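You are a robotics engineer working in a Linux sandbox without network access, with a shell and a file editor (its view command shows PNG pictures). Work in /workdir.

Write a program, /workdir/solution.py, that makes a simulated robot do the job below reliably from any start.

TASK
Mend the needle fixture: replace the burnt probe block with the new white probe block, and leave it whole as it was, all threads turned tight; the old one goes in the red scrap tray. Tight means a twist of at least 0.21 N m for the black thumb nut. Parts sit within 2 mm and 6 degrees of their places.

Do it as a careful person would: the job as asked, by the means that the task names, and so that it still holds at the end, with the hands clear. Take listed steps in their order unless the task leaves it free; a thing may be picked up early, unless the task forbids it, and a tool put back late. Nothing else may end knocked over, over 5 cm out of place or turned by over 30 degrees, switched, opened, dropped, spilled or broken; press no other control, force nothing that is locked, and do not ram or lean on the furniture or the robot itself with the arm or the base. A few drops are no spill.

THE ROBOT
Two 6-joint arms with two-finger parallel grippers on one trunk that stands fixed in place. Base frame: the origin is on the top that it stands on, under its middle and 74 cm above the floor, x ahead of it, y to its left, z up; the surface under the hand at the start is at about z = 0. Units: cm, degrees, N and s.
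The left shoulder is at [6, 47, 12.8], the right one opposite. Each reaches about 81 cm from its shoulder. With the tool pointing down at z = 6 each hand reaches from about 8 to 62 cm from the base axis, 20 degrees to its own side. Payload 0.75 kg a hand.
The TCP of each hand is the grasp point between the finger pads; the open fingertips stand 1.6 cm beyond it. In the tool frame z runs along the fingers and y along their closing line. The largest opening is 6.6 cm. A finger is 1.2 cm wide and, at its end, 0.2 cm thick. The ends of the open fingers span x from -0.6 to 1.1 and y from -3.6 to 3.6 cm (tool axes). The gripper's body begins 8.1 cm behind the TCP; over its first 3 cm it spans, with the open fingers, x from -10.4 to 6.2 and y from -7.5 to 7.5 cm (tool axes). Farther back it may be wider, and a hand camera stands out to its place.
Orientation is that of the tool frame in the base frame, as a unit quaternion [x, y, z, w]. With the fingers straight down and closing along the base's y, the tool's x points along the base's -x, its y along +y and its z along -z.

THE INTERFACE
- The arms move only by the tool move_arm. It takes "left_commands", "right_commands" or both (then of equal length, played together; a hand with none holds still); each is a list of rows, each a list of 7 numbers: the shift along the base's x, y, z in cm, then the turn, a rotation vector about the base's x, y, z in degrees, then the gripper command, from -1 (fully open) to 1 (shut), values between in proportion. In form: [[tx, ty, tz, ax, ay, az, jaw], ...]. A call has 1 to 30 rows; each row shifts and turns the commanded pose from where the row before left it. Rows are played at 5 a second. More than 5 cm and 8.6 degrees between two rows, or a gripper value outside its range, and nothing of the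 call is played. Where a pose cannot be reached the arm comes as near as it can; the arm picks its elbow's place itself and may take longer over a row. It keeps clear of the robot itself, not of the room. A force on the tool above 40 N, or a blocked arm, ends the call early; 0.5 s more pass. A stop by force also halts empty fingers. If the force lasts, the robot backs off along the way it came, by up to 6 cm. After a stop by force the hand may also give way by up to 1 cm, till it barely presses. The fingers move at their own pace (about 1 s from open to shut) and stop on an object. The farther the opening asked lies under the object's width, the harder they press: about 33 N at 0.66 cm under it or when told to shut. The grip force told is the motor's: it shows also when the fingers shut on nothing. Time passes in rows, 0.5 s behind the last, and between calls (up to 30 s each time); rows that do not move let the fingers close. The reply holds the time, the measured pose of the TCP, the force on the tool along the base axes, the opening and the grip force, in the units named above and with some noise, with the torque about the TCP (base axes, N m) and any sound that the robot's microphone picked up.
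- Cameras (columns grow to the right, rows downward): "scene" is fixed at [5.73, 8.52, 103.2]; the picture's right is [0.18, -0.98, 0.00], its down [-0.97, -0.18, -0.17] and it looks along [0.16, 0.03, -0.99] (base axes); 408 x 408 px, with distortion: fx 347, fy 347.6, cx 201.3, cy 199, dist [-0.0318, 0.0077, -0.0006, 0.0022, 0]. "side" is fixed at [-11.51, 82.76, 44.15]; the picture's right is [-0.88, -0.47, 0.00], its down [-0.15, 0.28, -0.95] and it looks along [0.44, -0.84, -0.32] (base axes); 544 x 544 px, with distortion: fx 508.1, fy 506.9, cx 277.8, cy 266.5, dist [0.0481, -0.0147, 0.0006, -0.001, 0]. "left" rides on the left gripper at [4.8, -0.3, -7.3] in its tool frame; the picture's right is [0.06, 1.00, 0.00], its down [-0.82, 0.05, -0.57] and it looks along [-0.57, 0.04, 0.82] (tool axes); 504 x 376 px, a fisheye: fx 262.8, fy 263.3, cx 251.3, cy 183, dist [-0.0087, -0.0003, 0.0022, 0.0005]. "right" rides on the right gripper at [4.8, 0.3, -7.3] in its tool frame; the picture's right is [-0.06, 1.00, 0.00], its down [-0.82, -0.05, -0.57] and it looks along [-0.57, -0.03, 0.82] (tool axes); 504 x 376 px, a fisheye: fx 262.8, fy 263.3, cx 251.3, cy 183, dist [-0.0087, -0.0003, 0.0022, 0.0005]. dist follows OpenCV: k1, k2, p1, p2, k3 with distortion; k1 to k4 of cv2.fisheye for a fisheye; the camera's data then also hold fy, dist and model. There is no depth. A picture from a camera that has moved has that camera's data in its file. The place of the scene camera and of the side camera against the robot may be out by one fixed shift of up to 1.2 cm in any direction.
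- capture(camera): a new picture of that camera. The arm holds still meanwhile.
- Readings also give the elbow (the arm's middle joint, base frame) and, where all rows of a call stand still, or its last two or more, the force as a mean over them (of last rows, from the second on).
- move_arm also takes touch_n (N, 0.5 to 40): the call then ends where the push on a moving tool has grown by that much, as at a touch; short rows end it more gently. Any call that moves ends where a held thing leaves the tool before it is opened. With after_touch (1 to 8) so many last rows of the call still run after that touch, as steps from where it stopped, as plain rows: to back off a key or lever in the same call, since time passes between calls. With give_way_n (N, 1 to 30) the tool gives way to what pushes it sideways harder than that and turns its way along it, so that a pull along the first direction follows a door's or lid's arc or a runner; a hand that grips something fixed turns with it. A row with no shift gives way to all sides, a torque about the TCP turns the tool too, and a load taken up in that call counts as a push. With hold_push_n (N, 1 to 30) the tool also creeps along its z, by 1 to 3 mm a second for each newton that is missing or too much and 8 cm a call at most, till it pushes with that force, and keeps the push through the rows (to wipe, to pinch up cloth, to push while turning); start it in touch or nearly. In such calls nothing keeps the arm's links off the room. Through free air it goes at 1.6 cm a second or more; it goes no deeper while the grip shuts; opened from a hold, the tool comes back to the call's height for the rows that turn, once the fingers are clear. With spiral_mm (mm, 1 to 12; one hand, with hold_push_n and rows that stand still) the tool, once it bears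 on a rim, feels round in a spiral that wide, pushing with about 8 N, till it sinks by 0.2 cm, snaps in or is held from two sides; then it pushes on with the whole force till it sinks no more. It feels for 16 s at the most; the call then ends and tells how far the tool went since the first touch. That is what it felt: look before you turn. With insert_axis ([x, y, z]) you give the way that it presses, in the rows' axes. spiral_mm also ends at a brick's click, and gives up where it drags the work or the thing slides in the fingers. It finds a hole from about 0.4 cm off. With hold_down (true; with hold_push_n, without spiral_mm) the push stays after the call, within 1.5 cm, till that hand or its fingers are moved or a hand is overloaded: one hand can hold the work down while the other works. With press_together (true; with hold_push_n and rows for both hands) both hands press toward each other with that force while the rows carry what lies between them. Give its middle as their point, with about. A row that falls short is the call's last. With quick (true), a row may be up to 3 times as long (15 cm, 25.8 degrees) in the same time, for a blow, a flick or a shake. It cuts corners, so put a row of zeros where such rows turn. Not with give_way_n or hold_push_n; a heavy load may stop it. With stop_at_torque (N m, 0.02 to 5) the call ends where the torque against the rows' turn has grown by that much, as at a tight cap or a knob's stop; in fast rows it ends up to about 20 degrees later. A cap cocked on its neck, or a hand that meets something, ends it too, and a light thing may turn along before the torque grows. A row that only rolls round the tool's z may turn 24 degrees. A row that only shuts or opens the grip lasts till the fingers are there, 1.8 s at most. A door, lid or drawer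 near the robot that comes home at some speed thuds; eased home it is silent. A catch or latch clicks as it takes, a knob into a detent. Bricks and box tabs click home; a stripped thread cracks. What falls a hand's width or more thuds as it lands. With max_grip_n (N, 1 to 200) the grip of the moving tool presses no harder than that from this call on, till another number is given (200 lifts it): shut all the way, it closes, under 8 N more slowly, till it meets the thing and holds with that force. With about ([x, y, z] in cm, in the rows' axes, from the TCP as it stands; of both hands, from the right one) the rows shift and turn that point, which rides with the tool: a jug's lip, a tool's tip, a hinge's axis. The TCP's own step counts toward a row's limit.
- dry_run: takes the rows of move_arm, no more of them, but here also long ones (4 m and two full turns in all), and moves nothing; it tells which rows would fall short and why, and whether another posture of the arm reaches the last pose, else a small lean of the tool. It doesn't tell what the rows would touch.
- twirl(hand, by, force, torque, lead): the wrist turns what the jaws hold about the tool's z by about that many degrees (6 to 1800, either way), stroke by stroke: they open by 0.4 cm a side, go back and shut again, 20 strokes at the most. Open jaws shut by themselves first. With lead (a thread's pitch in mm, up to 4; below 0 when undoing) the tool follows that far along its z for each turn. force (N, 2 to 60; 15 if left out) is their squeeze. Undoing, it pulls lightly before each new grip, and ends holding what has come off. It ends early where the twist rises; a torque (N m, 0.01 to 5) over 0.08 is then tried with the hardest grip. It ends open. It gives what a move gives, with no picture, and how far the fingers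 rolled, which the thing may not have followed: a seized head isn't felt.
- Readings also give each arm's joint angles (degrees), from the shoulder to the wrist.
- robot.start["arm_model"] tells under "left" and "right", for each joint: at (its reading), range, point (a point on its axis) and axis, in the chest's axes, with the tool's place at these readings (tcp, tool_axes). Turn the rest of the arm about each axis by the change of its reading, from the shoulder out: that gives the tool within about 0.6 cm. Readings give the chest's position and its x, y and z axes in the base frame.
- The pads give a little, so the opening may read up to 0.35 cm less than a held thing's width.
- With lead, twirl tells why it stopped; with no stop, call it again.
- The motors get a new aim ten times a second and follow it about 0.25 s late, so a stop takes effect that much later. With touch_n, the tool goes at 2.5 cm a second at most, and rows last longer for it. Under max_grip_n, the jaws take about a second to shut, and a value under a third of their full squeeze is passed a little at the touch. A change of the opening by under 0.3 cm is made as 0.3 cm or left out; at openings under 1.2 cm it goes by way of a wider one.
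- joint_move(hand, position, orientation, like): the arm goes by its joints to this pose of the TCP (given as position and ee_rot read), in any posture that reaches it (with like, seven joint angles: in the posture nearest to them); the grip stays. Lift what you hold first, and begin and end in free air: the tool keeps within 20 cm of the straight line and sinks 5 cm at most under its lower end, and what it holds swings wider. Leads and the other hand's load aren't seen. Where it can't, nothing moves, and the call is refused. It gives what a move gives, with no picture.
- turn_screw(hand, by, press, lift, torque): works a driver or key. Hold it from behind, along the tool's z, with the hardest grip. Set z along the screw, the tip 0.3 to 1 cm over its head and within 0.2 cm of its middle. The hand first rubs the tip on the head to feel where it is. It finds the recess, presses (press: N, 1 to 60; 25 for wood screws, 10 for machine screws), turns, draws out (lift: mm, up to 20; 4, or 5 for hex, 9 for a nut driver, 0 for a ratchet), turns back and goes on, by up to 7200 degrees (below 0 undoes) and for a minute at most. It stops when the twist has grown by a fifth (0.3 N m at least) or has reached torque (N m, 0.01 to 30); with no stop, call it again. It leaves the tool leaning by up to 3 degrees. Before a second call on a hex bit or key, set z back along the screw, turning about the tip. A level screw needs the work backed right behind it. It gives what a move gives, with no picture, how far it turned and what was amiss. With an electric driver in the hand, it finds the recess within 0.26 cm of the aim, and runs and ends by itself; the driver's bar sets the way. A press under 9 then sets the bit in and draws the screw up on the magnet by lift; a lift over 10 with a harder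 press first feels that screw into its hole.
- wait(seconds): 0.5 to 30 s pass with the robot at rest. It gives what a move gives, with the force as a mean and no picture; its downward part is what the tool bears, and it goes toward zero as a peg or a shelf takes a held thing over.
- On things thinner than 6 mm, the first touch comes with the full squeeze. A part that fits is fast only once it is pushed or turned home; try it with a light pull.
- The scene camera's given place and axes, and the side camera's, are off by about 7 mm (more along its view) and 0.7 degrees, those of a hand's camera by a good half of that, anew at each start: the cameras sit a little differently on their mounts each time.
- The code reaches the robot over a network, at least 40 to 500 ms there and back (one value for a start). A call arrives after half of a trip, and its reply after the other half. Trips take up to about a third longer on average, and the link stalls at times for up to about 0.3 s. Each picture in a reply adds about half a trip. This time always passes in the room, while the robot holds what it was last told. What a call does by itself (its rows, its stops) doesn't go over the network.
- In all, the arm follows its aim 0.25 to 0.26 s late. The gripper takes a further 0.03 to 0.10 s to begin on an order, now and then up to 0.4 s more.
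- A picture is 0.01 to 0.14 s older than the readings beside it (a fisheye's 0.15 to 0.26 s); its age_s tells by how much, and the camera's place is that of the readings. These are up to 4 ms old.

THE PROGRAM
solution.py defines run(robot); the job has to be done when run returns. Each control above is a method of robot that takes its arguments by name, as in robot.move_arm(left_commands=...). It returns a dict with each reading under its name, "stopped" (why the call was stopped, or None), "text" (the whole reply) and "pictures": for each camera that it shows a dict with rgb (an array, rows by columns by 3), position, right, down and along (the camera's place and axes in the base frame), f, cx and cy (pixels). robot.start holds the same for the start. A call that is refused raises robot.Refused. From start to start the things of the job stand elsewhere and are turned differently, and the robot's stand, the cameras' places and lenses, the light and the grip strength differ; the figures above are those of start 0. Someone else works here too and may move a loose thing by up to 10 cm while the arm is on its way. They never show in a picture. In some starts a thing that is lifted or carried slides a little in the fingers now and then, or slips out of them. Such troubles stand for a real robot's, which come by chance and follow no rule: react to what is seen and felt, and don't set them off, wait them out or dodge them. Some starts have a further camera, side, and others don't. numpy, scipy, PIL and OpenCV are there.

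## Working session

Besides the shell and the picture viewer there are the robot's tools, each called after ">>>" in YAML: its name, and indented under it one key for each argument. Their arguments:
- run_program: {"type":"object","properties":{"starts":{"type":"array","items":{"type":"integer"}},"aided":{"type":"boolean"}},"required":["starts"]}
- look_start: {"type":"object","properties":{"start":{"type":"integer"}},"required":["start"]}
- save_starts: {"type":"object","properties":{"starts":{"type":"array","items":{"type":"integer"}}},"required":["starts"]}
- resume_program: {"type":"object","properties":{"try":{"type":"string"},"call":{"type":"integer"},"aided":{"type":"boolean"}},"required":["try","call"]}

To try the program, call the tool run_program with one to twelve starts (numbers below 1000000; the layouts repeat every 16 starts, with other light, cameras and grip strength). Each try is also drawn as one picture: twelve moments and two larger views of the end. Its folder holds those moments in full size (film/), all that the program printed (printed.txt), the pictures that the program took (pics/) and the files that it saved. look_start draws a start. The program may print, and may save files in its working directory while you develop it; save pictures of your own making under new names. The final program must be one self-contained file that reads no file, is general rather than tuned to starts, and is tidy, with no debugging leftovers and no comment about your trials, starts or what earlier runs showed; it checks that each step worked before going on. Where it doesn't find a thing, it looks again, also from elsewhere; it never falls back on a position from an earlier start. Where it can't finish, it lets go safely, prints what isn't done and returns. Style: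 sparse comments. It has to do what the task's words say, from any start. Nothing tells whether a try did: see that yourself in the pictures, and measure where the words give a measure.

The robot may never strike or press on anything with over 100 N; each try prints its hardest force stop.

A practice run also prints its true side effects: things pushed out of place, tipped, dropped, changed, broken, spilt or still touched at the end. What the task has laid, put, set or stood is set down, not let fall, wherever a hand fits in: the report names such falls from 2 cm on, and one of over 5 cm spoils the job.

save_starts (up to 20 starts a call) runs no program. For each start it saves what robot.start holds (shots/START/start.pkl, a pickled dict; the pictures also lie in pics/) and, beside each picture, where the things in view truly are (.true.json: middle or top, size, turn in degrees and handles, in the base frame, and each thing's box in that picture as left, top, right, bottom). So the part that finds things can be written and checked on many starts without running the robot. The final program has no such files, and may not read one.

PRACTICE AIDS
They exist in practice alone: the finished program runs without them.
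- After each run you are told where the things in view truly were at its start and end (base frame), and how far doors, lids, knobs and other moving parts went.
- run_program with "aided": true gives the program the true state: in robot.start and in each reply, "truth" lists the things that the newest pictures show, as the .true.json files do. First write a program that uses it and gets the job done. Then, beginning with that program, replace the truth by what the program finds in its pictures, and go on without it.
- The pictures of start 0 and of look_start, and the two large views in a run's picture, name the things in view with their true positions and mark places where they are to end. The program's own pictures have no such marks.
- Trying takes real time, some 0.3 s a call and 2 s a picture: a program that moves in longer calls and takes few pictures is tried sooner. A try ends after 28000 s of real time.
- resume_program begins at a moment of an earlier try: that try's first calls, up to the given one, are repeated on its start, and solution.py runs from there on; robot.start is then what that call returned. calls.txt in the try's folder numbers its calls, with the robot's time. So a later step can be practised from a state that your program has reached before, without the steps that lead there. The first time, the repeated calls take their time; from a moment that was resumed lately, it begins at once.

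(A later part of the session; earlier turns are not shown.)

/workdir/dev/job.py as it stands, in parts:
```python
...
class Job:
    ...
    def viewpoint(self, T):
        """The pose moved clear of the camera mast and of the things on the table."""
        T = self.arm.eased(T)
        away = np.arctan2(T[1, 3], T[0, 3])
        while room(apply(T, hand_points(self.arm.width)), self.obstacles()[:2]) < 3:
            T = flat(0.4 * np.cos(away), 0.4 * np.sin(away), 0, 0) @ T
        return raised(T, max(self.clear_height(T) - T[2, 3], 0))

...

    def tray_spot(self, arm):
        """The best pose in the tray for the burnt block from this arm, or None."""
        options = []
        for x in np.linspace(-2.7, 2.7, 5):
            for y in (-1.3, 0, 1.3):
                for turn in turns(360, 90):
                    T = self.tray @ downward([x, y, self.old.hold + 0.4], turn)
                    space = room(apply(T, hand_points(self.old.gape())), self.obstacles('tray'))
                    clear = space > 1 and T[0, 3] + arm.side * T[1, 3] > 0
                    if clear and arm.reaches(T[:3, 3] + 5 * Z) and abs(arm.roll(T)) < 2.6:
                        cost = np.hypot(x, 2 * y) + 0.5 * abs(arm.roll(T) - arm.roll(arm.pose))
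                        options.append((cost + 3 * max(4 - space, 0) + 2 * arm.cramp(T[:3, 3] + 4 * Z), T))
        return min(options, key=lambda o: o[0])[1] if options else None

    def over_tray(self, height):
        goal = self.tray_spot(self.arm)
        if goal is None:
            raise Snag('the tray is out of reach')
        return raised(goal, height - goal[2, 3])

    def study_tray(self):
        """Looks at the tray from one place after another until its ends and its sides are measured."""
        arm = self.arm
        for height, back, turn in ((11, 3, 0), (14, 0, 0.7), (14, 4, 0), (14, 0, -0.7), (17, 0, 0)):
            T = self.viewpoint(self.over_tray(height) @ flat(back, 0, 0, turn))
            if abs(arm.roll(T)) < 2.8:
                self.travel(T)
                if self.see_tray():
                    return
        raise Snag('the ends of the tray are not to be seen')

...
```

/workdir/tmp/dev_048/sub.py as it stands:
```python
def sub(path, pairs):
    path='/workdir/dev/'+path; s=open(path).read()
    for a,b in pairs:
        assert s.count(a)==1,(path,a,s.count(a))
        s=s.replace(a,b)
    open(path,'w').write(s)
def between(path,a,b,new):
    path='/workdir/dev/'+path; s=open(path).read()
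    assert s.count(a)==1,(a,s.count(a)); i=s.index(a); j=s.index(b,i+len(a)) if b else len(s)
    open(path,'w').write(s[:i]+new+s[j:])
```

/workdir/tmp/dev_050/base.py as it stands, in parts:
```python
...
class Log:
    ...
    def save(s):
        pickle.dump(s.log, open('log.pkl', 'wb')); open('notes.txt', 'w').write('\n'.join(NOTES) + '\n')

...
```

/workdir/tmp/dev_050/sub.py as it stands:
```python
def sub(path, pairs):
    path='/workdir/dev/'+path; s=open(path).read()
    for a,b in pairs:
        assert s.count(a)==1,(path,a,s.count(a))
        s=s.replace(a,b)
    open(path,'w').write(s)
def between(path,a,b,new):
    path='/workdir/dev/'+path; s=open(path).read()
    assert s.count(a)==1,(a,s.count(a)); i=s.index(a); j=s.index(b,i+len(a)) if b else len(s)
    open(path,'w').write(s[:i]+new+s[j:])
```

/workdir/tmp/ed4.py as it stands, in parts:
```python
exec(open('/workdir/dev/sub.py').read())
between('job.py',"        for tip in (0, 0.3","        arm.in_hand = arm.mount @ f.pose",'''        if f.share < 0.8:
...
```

>>> run_program:
  starts: [102,111,108,109,115,117,123,105]
  aided: true

```text
start 102: the program ran to its end; ended at 92 s after 54 calls; force stops 0; side effects: none; picture: runs/053_start102/film.png
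truly, at the start (base frame, cm): needle fixture middle [22.2, 13.4, 3.5], turned -104.0 degrees; blue probe block middle [23.0, 18.3, 3.9], turned -104.0 degrees; white probe block middle [26.6, -12.3, 2.1], turned 66.0 degrees; yellow probe block middle [20.6, 8.6, 3.9], turned -104.0 degrees; green guide plate middle [21.8, 13.5, 4.3], turned -104.0 degrees; black thumb nut middle [23.9, 22.0, 6.4], turned -104.0 degrees; black thumb nut middle [19.8, 4.9, 6.4], turned -104.0 degrees; burnt probe block middle [21.8, 13.5, 3.9], turned -104.0 degrees; red scrap tray top [10.0, -13.9, 0.4], turned 94.0 degrees; fixture leaflet middle [46.1, -9.8, 13.3], turned -78.0 degrees; red scrap tray middle [10.0, -13.9, 1.4], turned 94.0 degrees
truly, at the end (base frame, cm): needle fixture middle [22.2, 13.4, 3.5], turned -104.0 degrees; blue probe block middle [23.0, 18.3, 3.9], turned -104.0 degrees; white probe block middle [20.2, -5.1, 2.1], turned 66.0 degrees; yellow probe block middle [20.6, 8.6, 3.9], turned -104.0 degrees; green guide plate middle [21.8, 13.5, 4.3], turned -104.0 degrees; black thumb nut middle [23.9, 22.0, 6.4], turned -104.0 degrees; black thumb nut middle [19.8, 4.9, 6.4], turned -104.0 degrees; burnt probe block middle [21.8, 13.5, 3.9], turned -104.0 degrees; red scrap tray top [10.0, -13.9, 0.4], turned 94.0 degrees; needle bin middle [58.5, 47.0, 3.0], turned -90.0 degrees; red scrap tray middle [10.0, -13.9, 1.4], turned 94.0 degrees; fixture leaflet middle [46.1, -9.8, 13.3], turned -78.0 degrees
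wash 380
ALL DONE [20.1 -5. ] [  9.6 -14. ] [21.9 13.5]

start 111: the program ran to its end; ended at 107 s after 47 calls; force stops 0; side effects: none; picture: runs/053_start111/film.png
truly, at the start (base frame, cm): needle fixture middle [34.4, -3.0, 3.5], turned -94.0 degrees; blue probe block middle [34.3, 2.0, 3.9], turned -94.0 degrees; white probe block middle [4.7, -11.4, 2.1], turned -160.0 degrees; yellow probe block middle [33.7, -8.0, 3.9], turned -94.0 degrees; green guide plate middle [34.0, -3.0, 4.3], turned -94.0 degrees; black thumb nut middle [34.6, 5.8, 6.4], turned -94.0 degrees; black thumb nut middle [33.5, -11.8, 6.4], turned -94.0 degrees; burnt probe block middle [34.0, -3.0, 3.9], turned -94.0 degrees; red scrap tray top [17.9, -6.1, 0.4], turned -121.0 degrees; fixture leaflet middle [60.7, -2.9, 13.3], turned -89.0 degrees; red scrap tray middle [17.9, -6.1, 1.4], turned -121.0 degrees
truly, at the end (base frame, cm): needle fixture middle [34.4, -3.0, 3.5], turned -94.0 degrees; blue probe block middle [34.3, 2.0, 3.9], turned -94.0 degrees; white probe block middle [4.7, -11.4, 2.1], turned -160.0 degrees; yellow probe block middle [33.7, -8.0, 3.9], turned -94.0 degrees; green guide plate middle [34.0, -3.0, 4.3], turned -94.0 degrees; black thumb nut middle [34.6, 5.8, 6.4], turned -94.0 degrees; black thumb nut middle [33.5, -11.8, 6.4], turned -94.0 degrees; burnt probe block middle [34.0, -3.0, 3.9], turned -94.0 degrees; red scrap tray top [17.9, -6.1, 0.4], turned -121.0 degrees; needle bin middle [63.5, 42.0, 3.0], turned -90.0 degrees; red scrap tray middle [17.9, -6.1, 1.4], turned -121.0 degrees
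wash 280
ALL DONE [  4.4 -11.7] [15.3 -5.9] [33.6 -3.1]

start 108: the program ran to its end; ended at 51 s after 18 calls; force stops 0; side effects: none; picture: runs/053_start108/film.png
truly, at the start (base frame, cm): needle fixture middle [38.0, 10.9, 3.5], turned -80.0 degrees; blue probe block middle [36.8, 15.7, 3.9], turned -80.0 degrees; white probe block middle [25.2, -6.4, 2.1], turned 119.0 degrees; yellow probe block middle [38.5, 5.9, 3.9], turned -80.0 degrees; green guide plate middle [37.7, 10.8, 4.3], turned -80.0 degrees; black thumb nut middle [36.2, 19.5, 6.4], turned -80.0 degrees; black thumb nut middle [39.2, 2.1, 6.4], turned -80.0 degrees; burnt probe block middle [37.7, 10.8, 3.9], turned -80.0 degrees; red scrap tray top [19.5, 12.5, 0.4], turned 60.0 degrees; red scrap tray middle [19.5, 12.5, 1.4], turned 60.0 degrees; fixture leaflet middle [60.1, -2.8, 13.3], turned -85.0 degrees
truly, at the end (base frame, cm): needle fixture middle [38.0, 10.9, 3.5], turned -80.0 degrees; blue probe block middle [36.8, 15.7, 3.9], turned -80.0 degrees; white probe block middle [25.2, -6.4, 2.1], turned 119.0 degrees; yellow probe block middle [38.5, 5.9, 3.9], turned -80.0 degrees; green guide plate middle [37.7, 10.8, 4.3], turned -80.0 degrees; black thumb nut middle [36.2, 19.5, 6.4], turned -80.0 degrees; black thumb nut middle [39.2, 2.1, 6.4], turned -80.0 degrees; burnt probe block middle [37.7, 10.8, 3.9], turned -80.0 degrees; red scrap tray top [19.5, 12.5, 0.4], turned 60.0 degrees; red scrap tray middle [19.5, 12.5, 1.4], turned 60.0 degrees; needle bin middle [63.5, 57.0, 3.0], turned -90.0 degrees
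wash 225
ALL DONE [25.6 -6.3] [20.1 12.7] [37.8 11. ]

start 109: the program ran to its end; ended at 101 s after 56 calls; force stops 0; side effects: none; picture: runs/053_start109/film.png
truly, at the start (base frame, cm): needle fixture middle [28.4, 8.3, 3.5], turned -135.0 degrees; blue probe block middle [31.7, 12.1, 3.9], turned -135.0 degrees; white probe block middle [17.3, -24.1, 2.1], turned -89.0 degrees; yellow probe block middle [24.5, 5.1, 3.9], turned -135.0 degrees; green guide plate middle [28.1, 8.6, 4.3], turned -135.0 degrees; black thumb nut middle [34.4, 14.8, 6.4], turned -135.0 degrees; black thumb nut middle [21.8, 2.4, 6.4], turned -135.0 degrees; burnt probe block middle [28.1, 8.6, 3.9], turned -135.0 degrees; red scrap tray top [34.5, -15.7, 0.4], turned 95.0 degrees; red scrap tray middle [34.5, -15.7, 1.4], turned 95.0 degrees; fixture leaflet middle [53.7, -0.3, 13.3], turned -93.0 degrees; needle bin middle [58.5, 47.0, 3.0], turned -90.0 degrees
truly, at the end (base frame, cm): needle fixture middle [28.4, 8.3, 3.5], turned -135.0 degrees; blue probe block middle [31.7, 12.1, 3.9], turned -135.0 degrees; white probe block middle [17.1, -8.0, 2.1], turned -89.0 degrees; yellow probe block middle [24.5, 5.1, 3.9], turned -135.0 degrees; green guide plate middle [28.1, 8.6, 4.3], turned -135.0 degrees; black thumb nut middle [34.4, 14.8, 6.4], turned -135.0 degrees; black thumb nut middle [21.8, 2.4, 6.4], turned -135.0 degrees; burnt probe block middle [28.1, 8.6, 3.9], turned -135.0 degrees; red scrap tray top [34.5, -15.7, 0.4], turned 95.0 degrees; red scrap tray middle [34.5, -15.7, 1.4], turned 95.0 degrees; needle bin middle [58.5, 47.0, 3.0], turned -90.0 degrees
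wash 380
ALL DONE [16.1 -8.1] [ 36.4 -14.4] [27.4  8.4]

start 115: the program ran to its end; ended at 100 s after 56 calls; force stops 0; side effects: none; picture: runs/053_start115/film.png
truly, at the start (base frame, cm): needle fixture middle [30.1, 7.6, 3.5], turned -97.0 degrees; blue probe block middle [30.3, 12.6, 3.9], turned -97.0 degrees; white probe block middle [17.9, -17.5, 2.1], turned -36.0 degrees; yellow probe block middle [29.1, 2.6, 3.9], turned -97.0 degrees; green guide plate middle [29.7, 7.6, 4.3], turned -97.0 degrees; black thumb nut middle [30.8, 16.3, 6.4], turned -97.0 degrees; black thumb nut middle [28.7, -1.1, 6.4], turned -97.0 degrees; burnt probe block middle [29.7, 7.6, 3.9], turned -97.0 degrees; red scrap tray top [3.0, -12.2, 0.4], turned -2.0 degrees; fixture leaflet middle [51.0, 1.0, 13.3], turned -97.0 degrees; red scrap tray middle [3.0, -12.2, 1.4], turned -2.0 degrees
truly, at the end (base frame, cm): needle fixture middle [30.1, 7.6, 3.5], turned -97.0 degrees; blue probe block middle [30.3, 12.6, 3.9], turned -97.0 degrees; white probe block middle [17.9, -7.4, 2.1], turned -5.0 degrees; yellow probe block middle [29.1, 2.6, 3.9], turned -97.0 degrees; green guide plate middle [29.7, 7.6, 4.3], turned -97.0 degrees; black thumb nut middle [30.8, 16.3, 6.4], turned -97.0 degrees; black thumb nut middle [28.7, -1.1, 6.4], turned -97.0 degrees; burnt probe block middle [29.7, 7.6, 3.9], turned -97.0 degrees; red scrap tray top [3.0, -12.2, 0.4], turned -2.0 degrees; needle bin middle [58.5, 47.0, 3.0], turned -90.0 degrees; red scrap tray middle [3.0, -12.2, 1.4], turned -2.0 degrees
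wash 330
ALL DONE [18.1 -6.9] [ 3.5 -9.5] [29.7  8.2]

start 117: the program ran to its end; ended at 103 s after 53 calls; force stops 0; side effects: none; picture: runs/053_start117/film.png
truly, at the start (base frame, cm): needle fixture middle [34.2, 1.5, 3.5], turned -98.0 degrees; blue probe block middle [34.5, 6.5, 3.9], turned -98.0 degrees; white probe block middle [32.5, -21.9, 2.1], turned 46.0 degrees; yellow probe block middle [33.1, -3.4, 3.9], turned -98.0 degrees; green guide plate middle [33.8, 1.5, 4.3], turned -98.0 degrees; black thumb nut middle [35.0, 10.3, 6.4], turned -98.0 degrees; black thumb nut middle [32.6, -7.2, 6.4], turned -98.0 degrees; burnt probe block middle [33.8, 1.5, 3.9], turned -98.0 degrees; red scrap tray top [15.9, -15.3, 0.4], turned -125.0 degrees; fixture leaflet middle [54.7, -8.0, 13.3], turned -89.0 degrees; red scrap tray middle [15.9, -15.3, 1.4], turned -125.0 degrees
truly, at the end (base frame, cm): needle fixture middle [34.2, 1.5, 3.5], turned -98.0 degrees; blue probe block middle [34.5, 6.5, 3.9], turned -98.0 degrees; white probe block middle [18.3, -0.6, 2.1], turned 60.0 degrees; yellow probe block middle [33.1, -3.4, 3.9], turned -98.0 degrees; green guide plate middle [33.8, 1.5, 4.3], turned -98.0 degrees; black thumb nut middle [35.0, 10.3, 6.4], turned -98.0 degrees; black thumb nut middle [32.6, -7.2, 6.4], turned -98.0 degrees; burnt probe block middle [33.8, 1.5, 3.9], turned -98.0 degrees; red scrap tray top [15.9, -15.3, 0.4], turned -125.0 degrees; needle bin middle [58.5, 42.0, 3.0], turned -90.0 degrees; red scrap tray middle [15.9, -15.3, 1.4], turned -125.0 degrees; fixture leaflet middle [54.7, -8.0, 13.3], turned -89.0 degrees
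wash 380
ALL DONE [18.  -0.8] [ 14.5 -14.1] [33.5  1.4]

start 123: the program ran to its end; ended at 71 s after 40 calls; force stops 0; side effects: none; picture: runs/053_start123/film.png
truly, at the start (base frame, cm): needle fixture middle [33.7, 22.3, 3.5], turned -120.0 degrees; blue probe block middle [35.9, 26.8, 3.9], turned -120.0 degrees; white probe block middle [23.5, -8.8, 2.1], turned -4.0 degrees; yellow probe block middle [30.9, 18.2, 3.9], turned -120.0 degrees; green guide plate middle [33.4, 22.5, 4.3], turned -120.0 degrees; black thumb nut middle [37.9, 30.1, 6.4], turned -120.0 degrees; black thumb nut middle [29.0, 14.9, 6.4], turned -120.0 degrees; burnt probe block middle [33.4, 22.5, 3.9], turned -120.0 degrees; red scrap tray top [31.3, 1.0, 0.4], turned -10.0 degrees; needle bin middle [63.5, 57.0, 3.0], turned -90.0 degrees
truly, at the end (base frame, cm): needle fixture middle [33.7, 22.3, 3.5], turned -120.0 degrees; blue probe block middle [35.9, 26.8, 3.9], turned -120.0 degrees; white probe block middle [16.9, -8.1, 2.1], turned -4.0 degrees; yellow probe block middle [30.9, 18.2, 3.9], turned -120.0 degrees; green guide plate middle [33.4, 22.5, 4.3], turned -120.0 degrees; black thumb nut middle [37.9, 30.1, 6.4], turned -120.0 degrees; black thumb nut middle [29.0, 14.9, 6.4], turned -120.0 degrees; burnt probe block middle [33.4, 22.5, 3.9], turned -120.0 degrees; red scrap tray top [31.3, 1.0, 0.4], turned -10.0 degrees; needle bin middle [63.5, 57.0, 3.0], turned -90.0 degrees
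wash 225
ALL DONE [17. -8.] [30.9  1.4] [32.9 22.7]

start 105: the program ran to its end; ended at 101 s after 46 calls; force stops 0; side effects: none; picture: runs/053_start105/film.png
truly, at the start (base frame, cm): needle fixture middle [27.1, 15.4, 3.5], turned -56.0 degrees; blue probe block middle [24.0, 19.4, 3.9], turned -56.0 degrees; white probe block middle [27.7, -7.4, 2.1], turned -104.0 degrees; yellow probe block middle [29.6, 11.1, 3.9], turned -56.0 degrees; green guide plate middle [26.8, 15.2, 4.3], turned -56.0 degrees; black thumb nut middle [21.9, 22.5, 6.4], turned -56.0 degrees; black thumb nut middle [31.8, 7.9, 6.4], turned -56.0 degrees; burnt probe block middle [26.8, 15.2, 3.9], turned -56.0 degrees; red scrap tray top [15.5, -12.6, 0.4], turned -141.0 degrees; fixture leaflet middle [51.7, 8.4, 13.3], turned -94.0 degrees; red scrap tray middle [15.5, -12.6, 1.4], turned -141.0 degrees
truly, at the end (base frame, cm): needle fixture middle [27.1, 15.4, 3.5], turned -56.0 degrees; blue probe block middle [24.0, 19.4, 3.9], turned -56.0 degrees; white probe block middle [23.0, -4.2, 2.1], turned -134.0 degrees; yellow probe block middle [29.6, 11.1, 3.9], turned -56.0 degrees; green guide plate middle [26.8, 15.2, 4.3], turned -56.0 degrees; black thumb nut middle [21.9, 22.5, 6.4], turned -56.0 degrees; black thumb nut middle [31.8, 7.9, 6.4], turned -56.0 degrees; burnt probe block middle [26.8, 15.2, 3.9], turned -56.0 degrees; red scrap tray top [15.5, -12.6, 0.4], turned -141.0 degrees; needle bin middle [58.5, 57.0, 3.0], turned -90.0 degrees; red scrap tray middle [15.5, -12.6, 1.4], turned -141.0 degrees; fixture leaflet middle [51.7, 8.4, 13.3], turned -94.0 degrees
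wash 330
ALL DONE [23. -4.] [ 14.8 -13.9] [26.8 15.3]
```

```bash
cd /workdir; python3 - <<'E'
exec(open('/workdir/dev/sub.py').read())
sub('job.py',[
("def tray_spot(self, arm):","def tray_spot(self, arm, least_room=1):"),
("clear = space > 1 and","clear = space >= least_room and"),
("""    def over_tray(self, height):
        goal = self.tray_spot(self.arm)
""","""    def over_tray(self, height, least_room=1):
        goal = self.tray_spot(self.arm, least_room)
"""),
("self.viewpoint(self.over_tray(height) @","self.viewpoint(self.over_tray(height, 0) @"),
])
E
python3 final.py; cp solution.py tmp/final_e.py; md5sum solution.py
```

```text
1873 lines
ad5937565384ad8d7791ae311274159e  solution.py
```

>>> run_program:
  starts: [264,265,266,267,268,269,271,272,273,274,276,307]

```text
start 264: the program ran to its end; ended at 718 s after 419 calls; force stops 0; side effects: none; picture: runs/054_start264/film.png
truly, at the start (base frame, cm): needle fixture middle [35.8, 15.1, 3.5], turned -102.0 degrees; blue probe block middle [36.5, 20.1, 3.9], turned -102.0 degrees; white probe block middle [20.4, -5.5, 2.1], turned -49.0 degrees; yellow probe block middle [34.3, 10.3, 3.9], turned -102.0 degrees; green guide plate middle [35.4, 15.2, 4.3], turned -102.0 degrees; black thumb nut middle [37.3, 23.8, 6.4], turned -102.0 degrees; black thumb nut middle [33.5, 6.6, 6.4], turned -102.0 degrees; burnt probe block middle [35.4, 15.2, 3.9], turned -102.0 degrees; red scrap tray top [15.8, 8.2, 0.4], turned 94.0 degrees; fixture leaflet middle [56.9, 6.4, 13.3], turned -85.0 degrees; red scrap tray middle [15.8, 8.2, 1.4], turned 94.0 degrees
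truly, at the end (base frame, cm): needle fixture middle [35.5, 15.3, 3.5], turned -103.0 degrees; blue probe block middle [36.2, 20.3, 3.9], turned -103.0 degrees; white probe block middle [35.1, 15.4, 3.9], turned -103.0 degrees; yellow probe block middle [34.0, 10.5, 3.9], turned -103.0 degrees; green guide plate middle [35.2, 15.4, 4.3], turned -103.0 degrees; black thumb nut middle [37.1, 24.0, 6.4], turned 87.0 degrees; black thumb nut middle [33.1, 6.8, 6.4], turned -123.0 degrees; burnt probe block middle [15.9, 8.1, 2.5], turned -85.0 degrees; red scrap tray top [15.8, 8.2, 0.4], turned 94.0 degrees; red scrap tray middle [15.8, 8.2, 1.4], turned 94.0 degrees; needle bin middle [63.5, 57.0, 3.0], turned -90.0 degrees
nut tightened to 0.38 N m as read
nut tightened to 0.49 N m as read
The fixture is mended.

start 265: the program ran to its end; ended at 918 s after 475 calls; force stops 0; side effects: none; picture: runs/054_start265/film.png
truly, at the start (base frame, cm): needle fixture middle [27.1, 15.4, 3.5], turned -56.0 degrees; blue probe block middle [24.0, 19.4, 3.9], turned -56.0 degrees; white probe block middle [27.7, -7.4, 2.1], turned -104.0 degrees; yellow probe block middle [29.6, 11.1, 3.9], turned -56.0 degrees; green guide plate middle [26.8, 15.2, 4.3], turned -56.0 degrees; black thumb nut middle [21.9, 22.5, 6.4], turned -56.0 degrees; black thumb nut middle [31.8, 7.9, 6.4], turned -56.0 degrees; burnt probe block middle [26.8, 15.2, 3.9], turned -56.0 degrees; red scrap tray top [15.5, -12.6, 0.4], turned -141.0 degrees; fixture leaflet middle [51.7, 8.4, 13.3], turned -94.0 degrees; red scrap tray middle [15.5, -12.6, 1.4], turned -141.0 degrees
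truly, at the end (base frame, cm): needle fixture middle [26.9, 15.6, 3.5], turned -56.0 degrees; blue probe block middle [23.8, 19.5, 3.9], turned -56.0 degrees; white probe block middle [26.6, 15.4, 3.9], turned -56.0 degrees; yellow probe block middle [29.4, 11.3, 3.9], turned -56.0 degrees; green guide plate middle [26.6, 15.4, 4.3], turned -56.0 degrees; black thumb nut middle [21.7, 22.7, 6.4], turned 177.0 degrees; black thumb nut middle [31.6, 8.1, 6.4], turned 11.0 degrees; burnt probe block middle [15.7, -12.9, 2.5], turned -51.0 degrees; red scrap tray top [15.5, -12.6, 0.4], turned -141.0 degrees; needle bin middle [58.5, 57.0, 3.0], turned -90.0 degrees; red scrap tray middle [15.5, -12.6, 1.4], turned -141.0 degrees; fixture leaflet middle [51.7, 8.4, 13.3], turned -94.0 degrees
the white block is not where it was
nut tightened to 0.41 N m as read
nut tightened to 0.38 N m as read
The fixture is mended.

start 266: the program ran to its end; ended at 759 s after 473 calls; force stops 0; side effects: none; picture: runs/054_start266/film.png
truly, at the start (base frame, cm): needle fixture middle [35.7, 10.3, 3.5], turned -92.0 degrees; blue probe block middle [35.6, 15.3, 3.9], turned -92.0 degrees; white probe block middle [11.8, -27.7, 2.1], turned -170.0 degrees; yellow probe block middle [35.2, 5.3, 3.9], turned -92.0 degrees; green guide plate middle [35.4, 10.3, 4.3], turned -92.0 degrees; black thumb nut middle [35.8, 19.1, 6.4], turned -92.0 degrees; black thumb nut middle [35.0, 1.5, 6.4], turned -92.0 degrees; burnt probe block middle [35.4, 10.3, 3.9], turned -92.0 degrees; red scrap tray top [26.7, -16.2, 0.4], turned -9.0 degrees; red scrap tray middle [26.7, -16.2, 1.4], turned -9.0 degrees; fixture leaflet middle [55.0, 4.6, 13.3], turned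 -85.0 degrees
truly, at the end (base frame, cm): needle fixture middle [35.4, 10.3, 3.5], turned -91.0 degrees; blue probe block middle [35.2, 15.3, 3.9], turned -91.0 degrees; white probe block middle [35.1, 10.3, 3.9], turned 88.0 degrees; yellow probe block middle [35.0, 5.3, 3.9], turned -91.0 degrees; green guide plate middle [35.1, 10.3, 4.3], turned -91.0 degrees; black thumb nut middle [35.3, 19.1, 6.4], turned 82.0 degrees; black thumb nut middle [34.9, 1.5, 6.4], turned -102.0 degrees; burnt probe block middle [26.6, -16.5, 2.5], turned -99.0 degrees; red scrap tray top [26.7, -16.2, 0.4], turned -9.0 degrees; red scrap tray middle [26.7, -16.2, 1.4], turned -9.0 degrees; needle bin middle [63.5, 47.0, 3.0], turned -90.0 degrees
nut tightened to 0.39 N m as read
nut tightened to 0.37 N m as read
The fixture is mended.

start 267: the program ran to its end; ended at 706 s after 426 calls; force stops 0; side effects: none; picture: runs/054_start267/film.png
truly, at the start (base frame, cm): needle fixture middle [33.7, 22.3, 3.5], turned -120.0 degrees; blue probe block middle [35.9, 26.8, 3.9], turned -120.0 degrees; white probe block middle [23.5, -8.8, 2.1], turned -4.0 degrees; yellow probe block middle [30.9, 18.2, 3.9], turned -120.0 degrees; green guide plate middle [33.4, 22.5, 4.3], turned -120.0 degrees; black thumb nut middle [37.9, 30.1, 6.4], turned -120.0 degrees; black thumb nut middle [29.0, 14.9, 6.4], turned -120.0 degrees; burnt probe block middle [33.4, 22.5, 3.9], turned -120.0 degrees; red scrap tray top [31.3, 1.0, 0.4], turned -10.0 degrees; red scrap tray middle [31.3, 1.0, 1.4], turned -10.0 degrees; fixture leaflet middle [59.5, 3.6, 13.3], turned -84.0 degrees
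truly, at the end (base frame, cm): needle fixture middle [33.5, 22.6, 3.5], turned -120.0 degrees; blue probe block middle [35.7, 27.1, 3.9], turned -120.0 degrees; white probe block middle [33.2, 22.8, 3.9], turned 60.0 degrees; yellow probe block middle [30.7, 18.4, 3.9], turned -120.0 degrees; green guide plate middle [33.2, 22.8, 4.3], turned -120.0 degrees; black thumb nut middle [37.6, 30.4, 6.4], turned 132.0 degrees; black thumb nut middle [28.8, 15.1, 6.4], turned -76.0 degrees; burnt probe block middle [31.5, 1.1, 2.5], turned -100.0 degrees; red scrap tray top [31.3, 1.0, 0.4], turned -10.0 degrees; needle bin middle [63.5, 57.0, 3.0], turned -90.0 degrees
nut tightened to 0.39 N m as read
nut tightened to 0.42 N m as read
The fixture is mended.

start 268: the program ran to its end; ended at 762 s after 423 calls; force stops 0; side effects: none; picture: runs/054_start268/film.png
truly, at the start (base frame, cm): needle fixture middle [38.0, 10.9, 3.5], turned -80.0 degrees; blue probe block middle [36.8, 15.7, 3.9], turned -80.0 degrees; white probe block middle [25.2, -6.4, 2.1], turned 119.0 degrees; yellow probe block middle [38.5, 5.9, 3.9], turned -80.0 degrees; green guide plate middle [37.7, 10.8, 4.3], turned -80.0 degrees; black thumb nut middle [36.2, 19.5, 6.4], turned -80.0 degrees; black thumb nut middle [39.2, 2.1, 6.4], turned -80.0 degrees; burnt probe block middle [37.7, 10.8, 3.9], turned -80.0 degrees; red scrap tray top [19.5, 12.5, 0.4], turned 60.0 degrees; fixture leaflet middle [60.1, -2.8, 13.3], turned -85.0 degrees; red scrap tray middle [19.5, 12.5, 1.4], turned 60.0 degrees
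truly, at the end (base frame, cm): needle fixture middle [37.5, 10.9, 3.5], turned -80.0 degrees; blue probe block middle [36.3, 15.8, 3.9], turned -80.0 degrees; white probe block middle [37.2, 10.9, 3.9], turned 100.0 degrees; yellow probe block middle [38.1, 6.0, 3.9], turned -80.0 degrees; green guide plate middle [37.2, 10.9, 4.3], turned -80.0 degrees; black thumb nut middle [35.6, 19.5, 6.4], turned 38.0 degrees; black thumb nut middle [38.7, 2.2, 6.4], turned -105.0 degrees; burnt probe block middle [19.6, 12.7, 2.5], turned -120.0 degrees; red scrap tray top [19.5, 12.4, 0.4], turned 60.0 degrees; red scrap tray middle [19.5, 12.4, 1.4], turned 60.0 degrees; needle bin middle [63.5, 57.0, 3.0], turned -90.0 degrees
nut tightened to 0.40 N m as read
nut tightened to 0.42 N m as read
The fixture is mended.

start 269: the program ran to its end; ended at 791 s after 490 calls; force stops 0; side effects: none; picture: runs/054_start269/film.png
truly, at the start (base frame, cm): needle fixture middle [28.4, 8.3, 3.5], turned -135.0 degrees; blue probe block middle [31.7, 12.1, 3.9], turned -135.0 degrees; white probe block middle [17.3, -24.1, 2.1], turned -89.0 degrees; yellow probe block middle [24.5, 5.1, 3.9], turned -135.0 degrees; green guide plate middle [28.1, 8.6, 4.3], turned -135.0 degrees; black thumb nut middle [34.4, 14.8, 6.4], turned -135.0 degrees; black thumb nut middle [21.8, 2.4, 6.4], turned -135.0 degrees; burnt probe block middle [28.1, 8.6, 3.9], turned -135.0 degrees; red scrap tray top [34.5, -15.7, 0.4], turned 95.0 degrees; red scrap tray middle [34.5, -15.7, 1.4], turned 95.0 degrees; fixture leaflet middle [53.7, -0.3, 13.3], turned -93.0 degrees
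truly, at the end (base frame, cm): needle fixture middle [28.4, 8.3, 3.5], turned -134.0 degrees; blue probe block middle [31.6, 12.2, 3.9], turned -134.0 degrees; white probe block middle [28.1, 8.6, 3.9], turned -134.0 degrees; yellow probe block middle [24.7, 4.9, 3.9], turned -134.0 degrees; green guide plate middle [28.2, 8.5, 4.3], turned -134.0 degrees; black thumb nut middle [34.2, 14.9, 6.4], turned 97.0 degrees; black thumb nut middle [22.1, 2.2, 6.4], turned 169.0 degrees; burnt probe block middle [34.4, -16.0, 2.5], turned 96.0 degrees; red scrap tray top [34.5, -15.7, 0.4], turned 95.0 degrees; red scrap tray middle [34.5, -15.7, 1.4], turned 95.0 degrees; needle bin middle [58.5, 47.0, 3.0], turned -90.0 degrees
nut tightened to 0.38 N m as read
nut tightened to 0.41 N m as read
The fixture is mended.

start 271: the program ran to its end; ended at 854 s after 418 calls; force stops 0; side effects: none; picture: runs/054_start271/film.png
truly, at the start (base frame, cm): needle fixture middle [34.4, -3.0, 3.5], turned -94.0 degrees; blue probe block middle [34.3, 2.0, 3.9], turned -94.0 degrees; white probe block middle [4.7, -11.4, 2.1], turned -160.0 degrees; yellow probe block middle [33.7, -8.0, 3.9], turned -94.0 degrees; green guide plate middle [34.0, -3.0, 4.3], turned -94.0 degrees; black thumb nut middle [34.6, 5.8, 6.4], turned -94.0 degrees; black thumb nut middle [33.5, -11.8, 6.4], turned -94.0 degrees; burnt probe block middle [34.0, -3.0, 3.9], turned -94.0 degrees; red scrap tray top [17.9, -6.1, 0.4], turned -121.0 degrees; red scrap tray middle [17.9, -6.1, 1.4], turned -121.0 degrees; fixture leaflet middle [60.7, -2.9, 13.3], turned -89.0 degrees
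truly, at the end (base frame, cm): needle fixture middle [34.1, -3.0, 3.5], turned -92.0 degrees; blue probe block middle [34.0, 2.0, 3.9], turned -92.0 degrees; white probe block middle [33.8, -3.0, 3.9], turned -92.0 degrees; yellow probe block middle [33.6, -7.9, 3.9], turned -92.0 degrees; green guide plate middle [33.8, -2.9, 4.3], turned -92.0 degrees; black thumb nut middle [34.2, 5.8, 6.4], turned -53.0 degrees; black thumb nut middle [33.4, -11.8, 6.4], turned 35.0 degrees; burnt probe block middle [17.7, -6.0, 2.5], turned -121.0 degrees; red scrap tray top [17.9, -6.1, 0.4], turned -121.0 degrees; needle bin middle [63.5, 42.0, 3.0], turned -90.0 degrees; red scrap tray middle [17.9, -6.1, 1.4], turned -121.0 degrees
nut tightened to 0.42 N m as read
nut tightened to 0.38 N m as read
The fixture is mended.

start 272: the program ran to its end; ended at 778 s after 410 calls; force stops 0; side effects: none; picture: runs/054_start272/film.png
truly, at the start (base frame, cm): needle fixture middle [28.0, 20.5, 3.5], turned -90.0 degrees; blue probe block middle [27.7, 25.5, 3.9], turned -90.0 degrees; white probe block middle [20.7, 0.4, 2.1], turned -17.0 degrees; yellow probe block middle [27.7, 15.5, 3.9], turned -90.0 degrees; green guide plate middle [27.7, 20.5, 4.3], turned -90.0 degrees; black thumb nut middle [27.7, 29.3, 6.4], turned -90.0 degrees; black thumb nut middle [27.7, 11.7, 6.4], turned -90.0 degrees; burnt probe block middle [27.7, 20.5, 3.9], turned -90.0 degrees; red scrap tray top [21.9, -22.4, 0.4], turned -136.0 degrees; fixture leaflet middle [51.0, 3.0, 13.3], turned -94.0 degrees; red scrap tray middle [21.9, -22.4, 1.4], turned -136.0 degrees
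truly, at the end (base frame, cm): needle fixture middle [27.6, 20.6, 3.5], turned -88.0 degrees; blue probe block middle [27.0, 25.5, 3.9], turned -88.0 degrees; white probe block middle [27.2, 20.6, 3.9], turned -88.0 degrees; yellow probe block middle [27.4, 15.6, 3.9], turned -88.0 degrees; green guide plate middle [27.2, 20.6, 4.3], turned -88.0 degrees; black thumb nut middle [26.9, 29.3, 6.4], turned -174.0 degrees; black thumb nut middle [27.6, 11.7, 6.4], turned 22.0 degrees; burnt probe block middle [21.4, -23.0, 2.5], turned -136.0 degrees; red scrap tray top [21.9, -22.4, 0.4], turned -136.0 degrees; red scrap tray middle [21.9, -22.4, 1.4], turned -136.0 degrees; needle bin middle [58.5, 57.0, 3.0], turned -90.0 degrees
nut tightened to 0.45 N m as read
nut tightened to 0.37 N m as read
The fixture is mended.

start 273: the program ran to its end; ended at 865 s after 445 calls; force stops 0; side effects: none; picture: runs/054_start273/film.png
truly, at the start (base frame, cm): needle fixture middle [35.0, 8.2, 3.5], turned -101.0 degrees; blue probe block middle [35.5, 13.2, 3.9], turned -101.0 degrees; white probe block middle [13.5, -23.6, 2.1], turned -180.0 degrees; yellow probe block middle [33.7, 3.4, 3.9], turned -101.0 degrees; green guide plate middle [34.6, 8.3, 4.3], turned -101.0 degrees; black thumb nut middle [36.2, 16.9, 6.4], turned -101.0 degrees; black thumb nut middle [33.0, -0.4, 6.4], turned -101.0 degrees; burnt probe block middle [34.6, 8.3, 3.9], turned -101.0 degrees; red scrap tray top [17.7, -8.1, 0.4], turned -162.0 degrees; red scrap tray middle [17.7, -8.1, 1.4], turned -162.0 degrees; fixture leaflet middle [59.4, -4.6, 13.3], turned -90.0 degrees
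truly, at the end (base frame, cm): needle fixture middle [34.9, 8.3, 3.5], turned -101.0 degrees; blue probe block middle [35.5, 13.2, 3.9], turned -100.0 degrees; white probe block middle [34.6, 8.4, 3.9], turned 79.0 degrees; yellow probe block middle [33.7, 3.4, 3.9], turned -101.0 degrees; green guide plate middle [34.5, 8.4, 4.3], turned -100.0 degrees; black thumb nut middle [36.2, 17.0, 6.4], turned 72.0 degrees; black thumb nut middle [33.0, -0.3, 6.4], turned 56.0 degrees; burnt probe block middle [17.6, -7.9, 2.5], turned -72.0 degrees; red scrap tray top [17.7, -8.1, 0.4], turned -162.0 degrees; needle bin middle [63.5, 52.0, 3.0], turned -90.0 degrees; red scrap tray middle [17.7, -8.1, 1.4], turned -162.0 degrees
the white block is not where it was
the tray was not where it was expected
nut tightened to 0.45 N m as read
nut tightened to 0.42 N m as read
The fixture is mended.

start 274: the program ran to its end; ended at 849 s after 456 calls; force stops 0; side effects: none; picture: runs/054_start274/film.png
truly, at the start (base frame, cm): needle fixture middle [31.6, 3.9, 3.5], turned -90.0 degrees; blue probe block middle [31.3, 8.9, 3.9], turned -90.0 degrees; white probe block middle [24.2, -23.4, 2.1], turned 140.0 degrees; yellow probe block middle [31.3, -1.1, 3.9], turned -90.0 degrees; green guide plate middle [31.3, 3.9, 4.3], turned -90.0 degrees; black thumb nut middle [31.3, 12.7, 6.4], turned -90.0 degrees; black thumb nut middle [31.3, -4.9, 6.4], turned -90.0 degrees; burnt probe block middle [31.3, 3.9, 3.9], turned -90.0 degrees; red scrap tray top [13.7, -6.3, 0.4], turned -112.0 degrees; fixture leaflet middle [55.7, -12.8, 13.3], turned -106.0 degrees; red scrap tray middle [13.7, -6.3, 1.4], turned -112.0 degrees
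truly, at the end (base frame, cm): needle fixture middle [31.3, 3.8, 3.5], turned -90.0 degrees; blue probe block middle [31.0, 8.8, 3.9], turned -90.0 degrees; white probe block middle [31.0, 3.9, 3.9], turned 90.0 degrees; yellow probe block middle [31.0, -1.2, 3.9], turned -90.0 degrees; green guide plate middle [30.9, 3.8, 4.3], turned -90.0 degrees; black thumb nut middle [31.0, 12.6, 6.4], turned 95.0 degrees; black thumb nut middle [30.9, -5.0, 6.4], turned -26.0 degrees; burnt probe block middle [13.4, -5.9, 2.5], turned -22.0 degrees; red scrap tray top [13.7, -6.3, 0.4], turned -112.0 degrees; needle bin middle [63.5, 42.0, 3.0], turned -90.0 degrees; fixture leaflet middle [55.7, -12.8, 13.3], turned -106.0 degrees; red scrap tray middle [13.7, -6.3, 1.4], turned -112.0 degrees
nut tightened to 0.40 N m as read
nut tightened to 0.40 N m as read
The fixture is mended.

start 276: the program ran to its end; ended at 734 s after 449 calls; force stops 0; side effects: none; picture: runs/054_start276/film.png
truly, at the start (base frame, cm): needle fixture middle [33.9, 5.7, 3.5], turned -92.0 degrees; blue probe block middle [33.8, 10.7, 3.9], turned -92.0 degrees; white probe block middle [26.6, -15.9, 2.1], turned -54.0 degrees; yellow probe block middle [33.4, 0.8, 3.9], turned -92.0 degrees; green guide plate middle [33.6, 5.8, 4.3], turned -92.0 degrees; black thumb nut middle [34.0, 14.5, 6.4], turned -92.0 degrees; black thumb nut middle [33.2, -3.0, 6.4], turned -92.0 degrees; burnt probe block middle [33.6, 5.8, 3.9], turned -92.0 degrees; red scrap tray top [19.1, -2.9, 0.4], turned 69.0 degrees; fixture leaflet middle [53.8, 6.8, 13.3], turned -88.0 degrees; red scrap tray middle [19.1, -2.9, 1.4], turned 69.0 degrees; needle bin middle [63.5,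 47.0, 3.0], turned -90.0 degrees
truly, at the end (base frame, cm): needle fixture middle [33.8, 5.7, 3.5], turned -93.0 degrees; blue probe block middle [33.7, 10.7, 3.9], turned -93.0 degrees; white probe block middle [33.5, 5.6, 3.9], turned -93.0 degrees; yellow probe block middle [33.2, 0.7, 3.9], turned -93.0 degrees; green guide plate middle [33.4, 5.7, 4.3], turned -93.0 degrees; black thumb nut middle [34.0, 14.5, 6.4], turned 71.0 degrees; black thumb nut middle [32.9, -3.1, 6.4], turned 42.0 degrees; burnt probe block middle [19.2, -2.9, 2.5], turned -111.0 degrees; red scrap tray top [19.1, -2.9, 0.4], turned 69.0 degrees; needle bin middle [63.5, 47.0, 3.0], turned -90.0 degrees; red scrap tray middle [19.1, -2.9, 1.4], turned 69.0 degrees; fixture leaflet middle [53.8, 6.8, 13.3], turned -88.0 degrees
the white block is not where it was
nut tightened to 0.40 N m as read
nut tightened to 0.47 N m as read
The fixture is mended.

start 307: the program ran to its end; ended at 795 s after 474 calls; force stops 0; side effects: none; picture: runs/054_start307/film.png
truly, at the start (base frame, cm): needle fixture middle [30.1, 7.6, 3.5], turned -97.0 degrees; blue probe block middle [30.3, 12.6, 3.9], turned -97.0 degrees; white probe block middle [17.9, -17.5, 2.1], turned -36.0 degrees; yellow probe block middle [29.1, 2.6, 3.9], turned -97.0 degrees; green guide plate middle [29.7, 7.6, 4.3], turned -97.0 degrees; black thumb nut middle [30.8, 16.3, 6.4], turned -97.0 degrees; black thumb nut middle [28.7, -1.1, 6.4], turned -97.0 degrees; burnt probe block middle [29.7, 7.6, 3.9], turned -97.0 degrees; red scrap tray top [3.0, -12.2, 0.4], turned -2.0 degrees; fixture leaflet middle [51.0, 1.0, 13.3], turned -97.0 degrees; red scrap tray middle [3.0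, -12.2, 1.4], turned -2.0 degrees
truly, at the end (base frame, cm): needle fixture middle [29.8, 7.6, 3.5], turned -96.0 degrees; blue probe block middle [30.0, 12.7, 3.9], turned -96.0 degrees; white probe block middle [29.4, 7.7, 3.9], turned -96.0 degrees; yellow probe block middle [28.9, 2.7, 3.9], turned -96.0 degrees; green guide plate middle [29.5, 7.6, 4.3], turned -96.0 degrees; black thumb nut middle [30.4, 16.4, 6.4], turned 21.0 degrees; black thumb nut middle [28.5, -1.1, 6.4], turned -27.0 degrees; burnt probe block middle [3.0, -13.2, 2.5], turned 178.0 degrees; red scrap tray top [3.0, -12.2, 0.4], turned -2.0 degrees; needle bin middle [58.5, 47.0, 3.0], turned -90.0 degrees; red scrap tray middle [3.0, -12.2, 1.4], turned -2.0 degrees
nut tightened to 0.48 N m as read
nut tightened to 0.40 N m as read
The fixture is mended.
```

```bash
cd /workdir; cp -r dev tmp/dev_054; ls runs/054_start273/pics/*.png | xargs -n1 basename | tr '\n' ' ' | sed 's/.png//g'; cat tmp/v1.py
```

```text
000_left 000_right 000_scene 000_side 004_scene 007_right 009_right 013_left 016_left 018_scene 020_right 024_right 027_right 031_right 033_right 036_right 038_right 042_right 044_right 057_right 063_left 065_left 066_left 074_left 082_left 089_left 097_left 106_left 113_left 120_left 127_left 129_left 138_left 143_right 145_right 146_right 153_right 161_right 168_right 176_right 183_right 190_right 197_right 205_right 207_right 216_right 220_left 222_left 224_left 234_left 236_left 246_left 249_left 251_left 256_left 262_left 264_left 266_scene 268_left 270_left 272_left 283_left 286_left 290_left 293_left 296_left 299_left 301_left 304_left 313_left 316_left 320_left 322_left 325_left 327_left 332_left 336_left 338_left 351_left 354_left 357_left 360_left 363_left 365_left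 368_left 374_left 381_left 387_left 394_left 400_left 407_left 418_left 422_right 424_right 429_right 432_right 434_right 438_right 444_right 452_right 458_right 464_right 472_right 480_right 493_right import sys
exec(open('/workdir/dev/dbg.py').read())
run=sys.argv[1]; first=int(sys.argv[2]); L=load(run)[0]
ims=[]
for c in sys.argv[3:]:
    n,k,o=L[int(c)-first]; v=View(o['pictures'][k['camera']]); im=draw(v,[],f=1.3); cv2.putText(im,c,(5,25),0,1,(0,255,255),2); ims.append(im)
cv2.imwrite('/workdir/tmp/a.png',grid(ims,3))
```

```bash
cd /workdir; cat > tmp/mont.py <<'E'
import sys,glob
from PIL import Image, ImageDraw
run=sys.argv[1]; ns=sys.argv[2:]
W=Image.new('RGB',(504*3,376*((len(ns)+2)//3)))
for i,n in enumerate(ns):
    f=glob.glob(f'/workdir/runs/{run}/pics/{int(n):03d}_*.png')[0]
    im=Image.open(f).convert('RGB'); im.thumbnail((504,376)); ImageDraw.Draw(im).text((5,5),n,fill=(255,255,0)); W.paste(im,((i%3)*504,(i//3)*376))
W.save('/workdir/tmp/a.png')
E
python3 tmp/mont.py 054_start273 20 24 27 264 266 268
```

```text
(no output)
```

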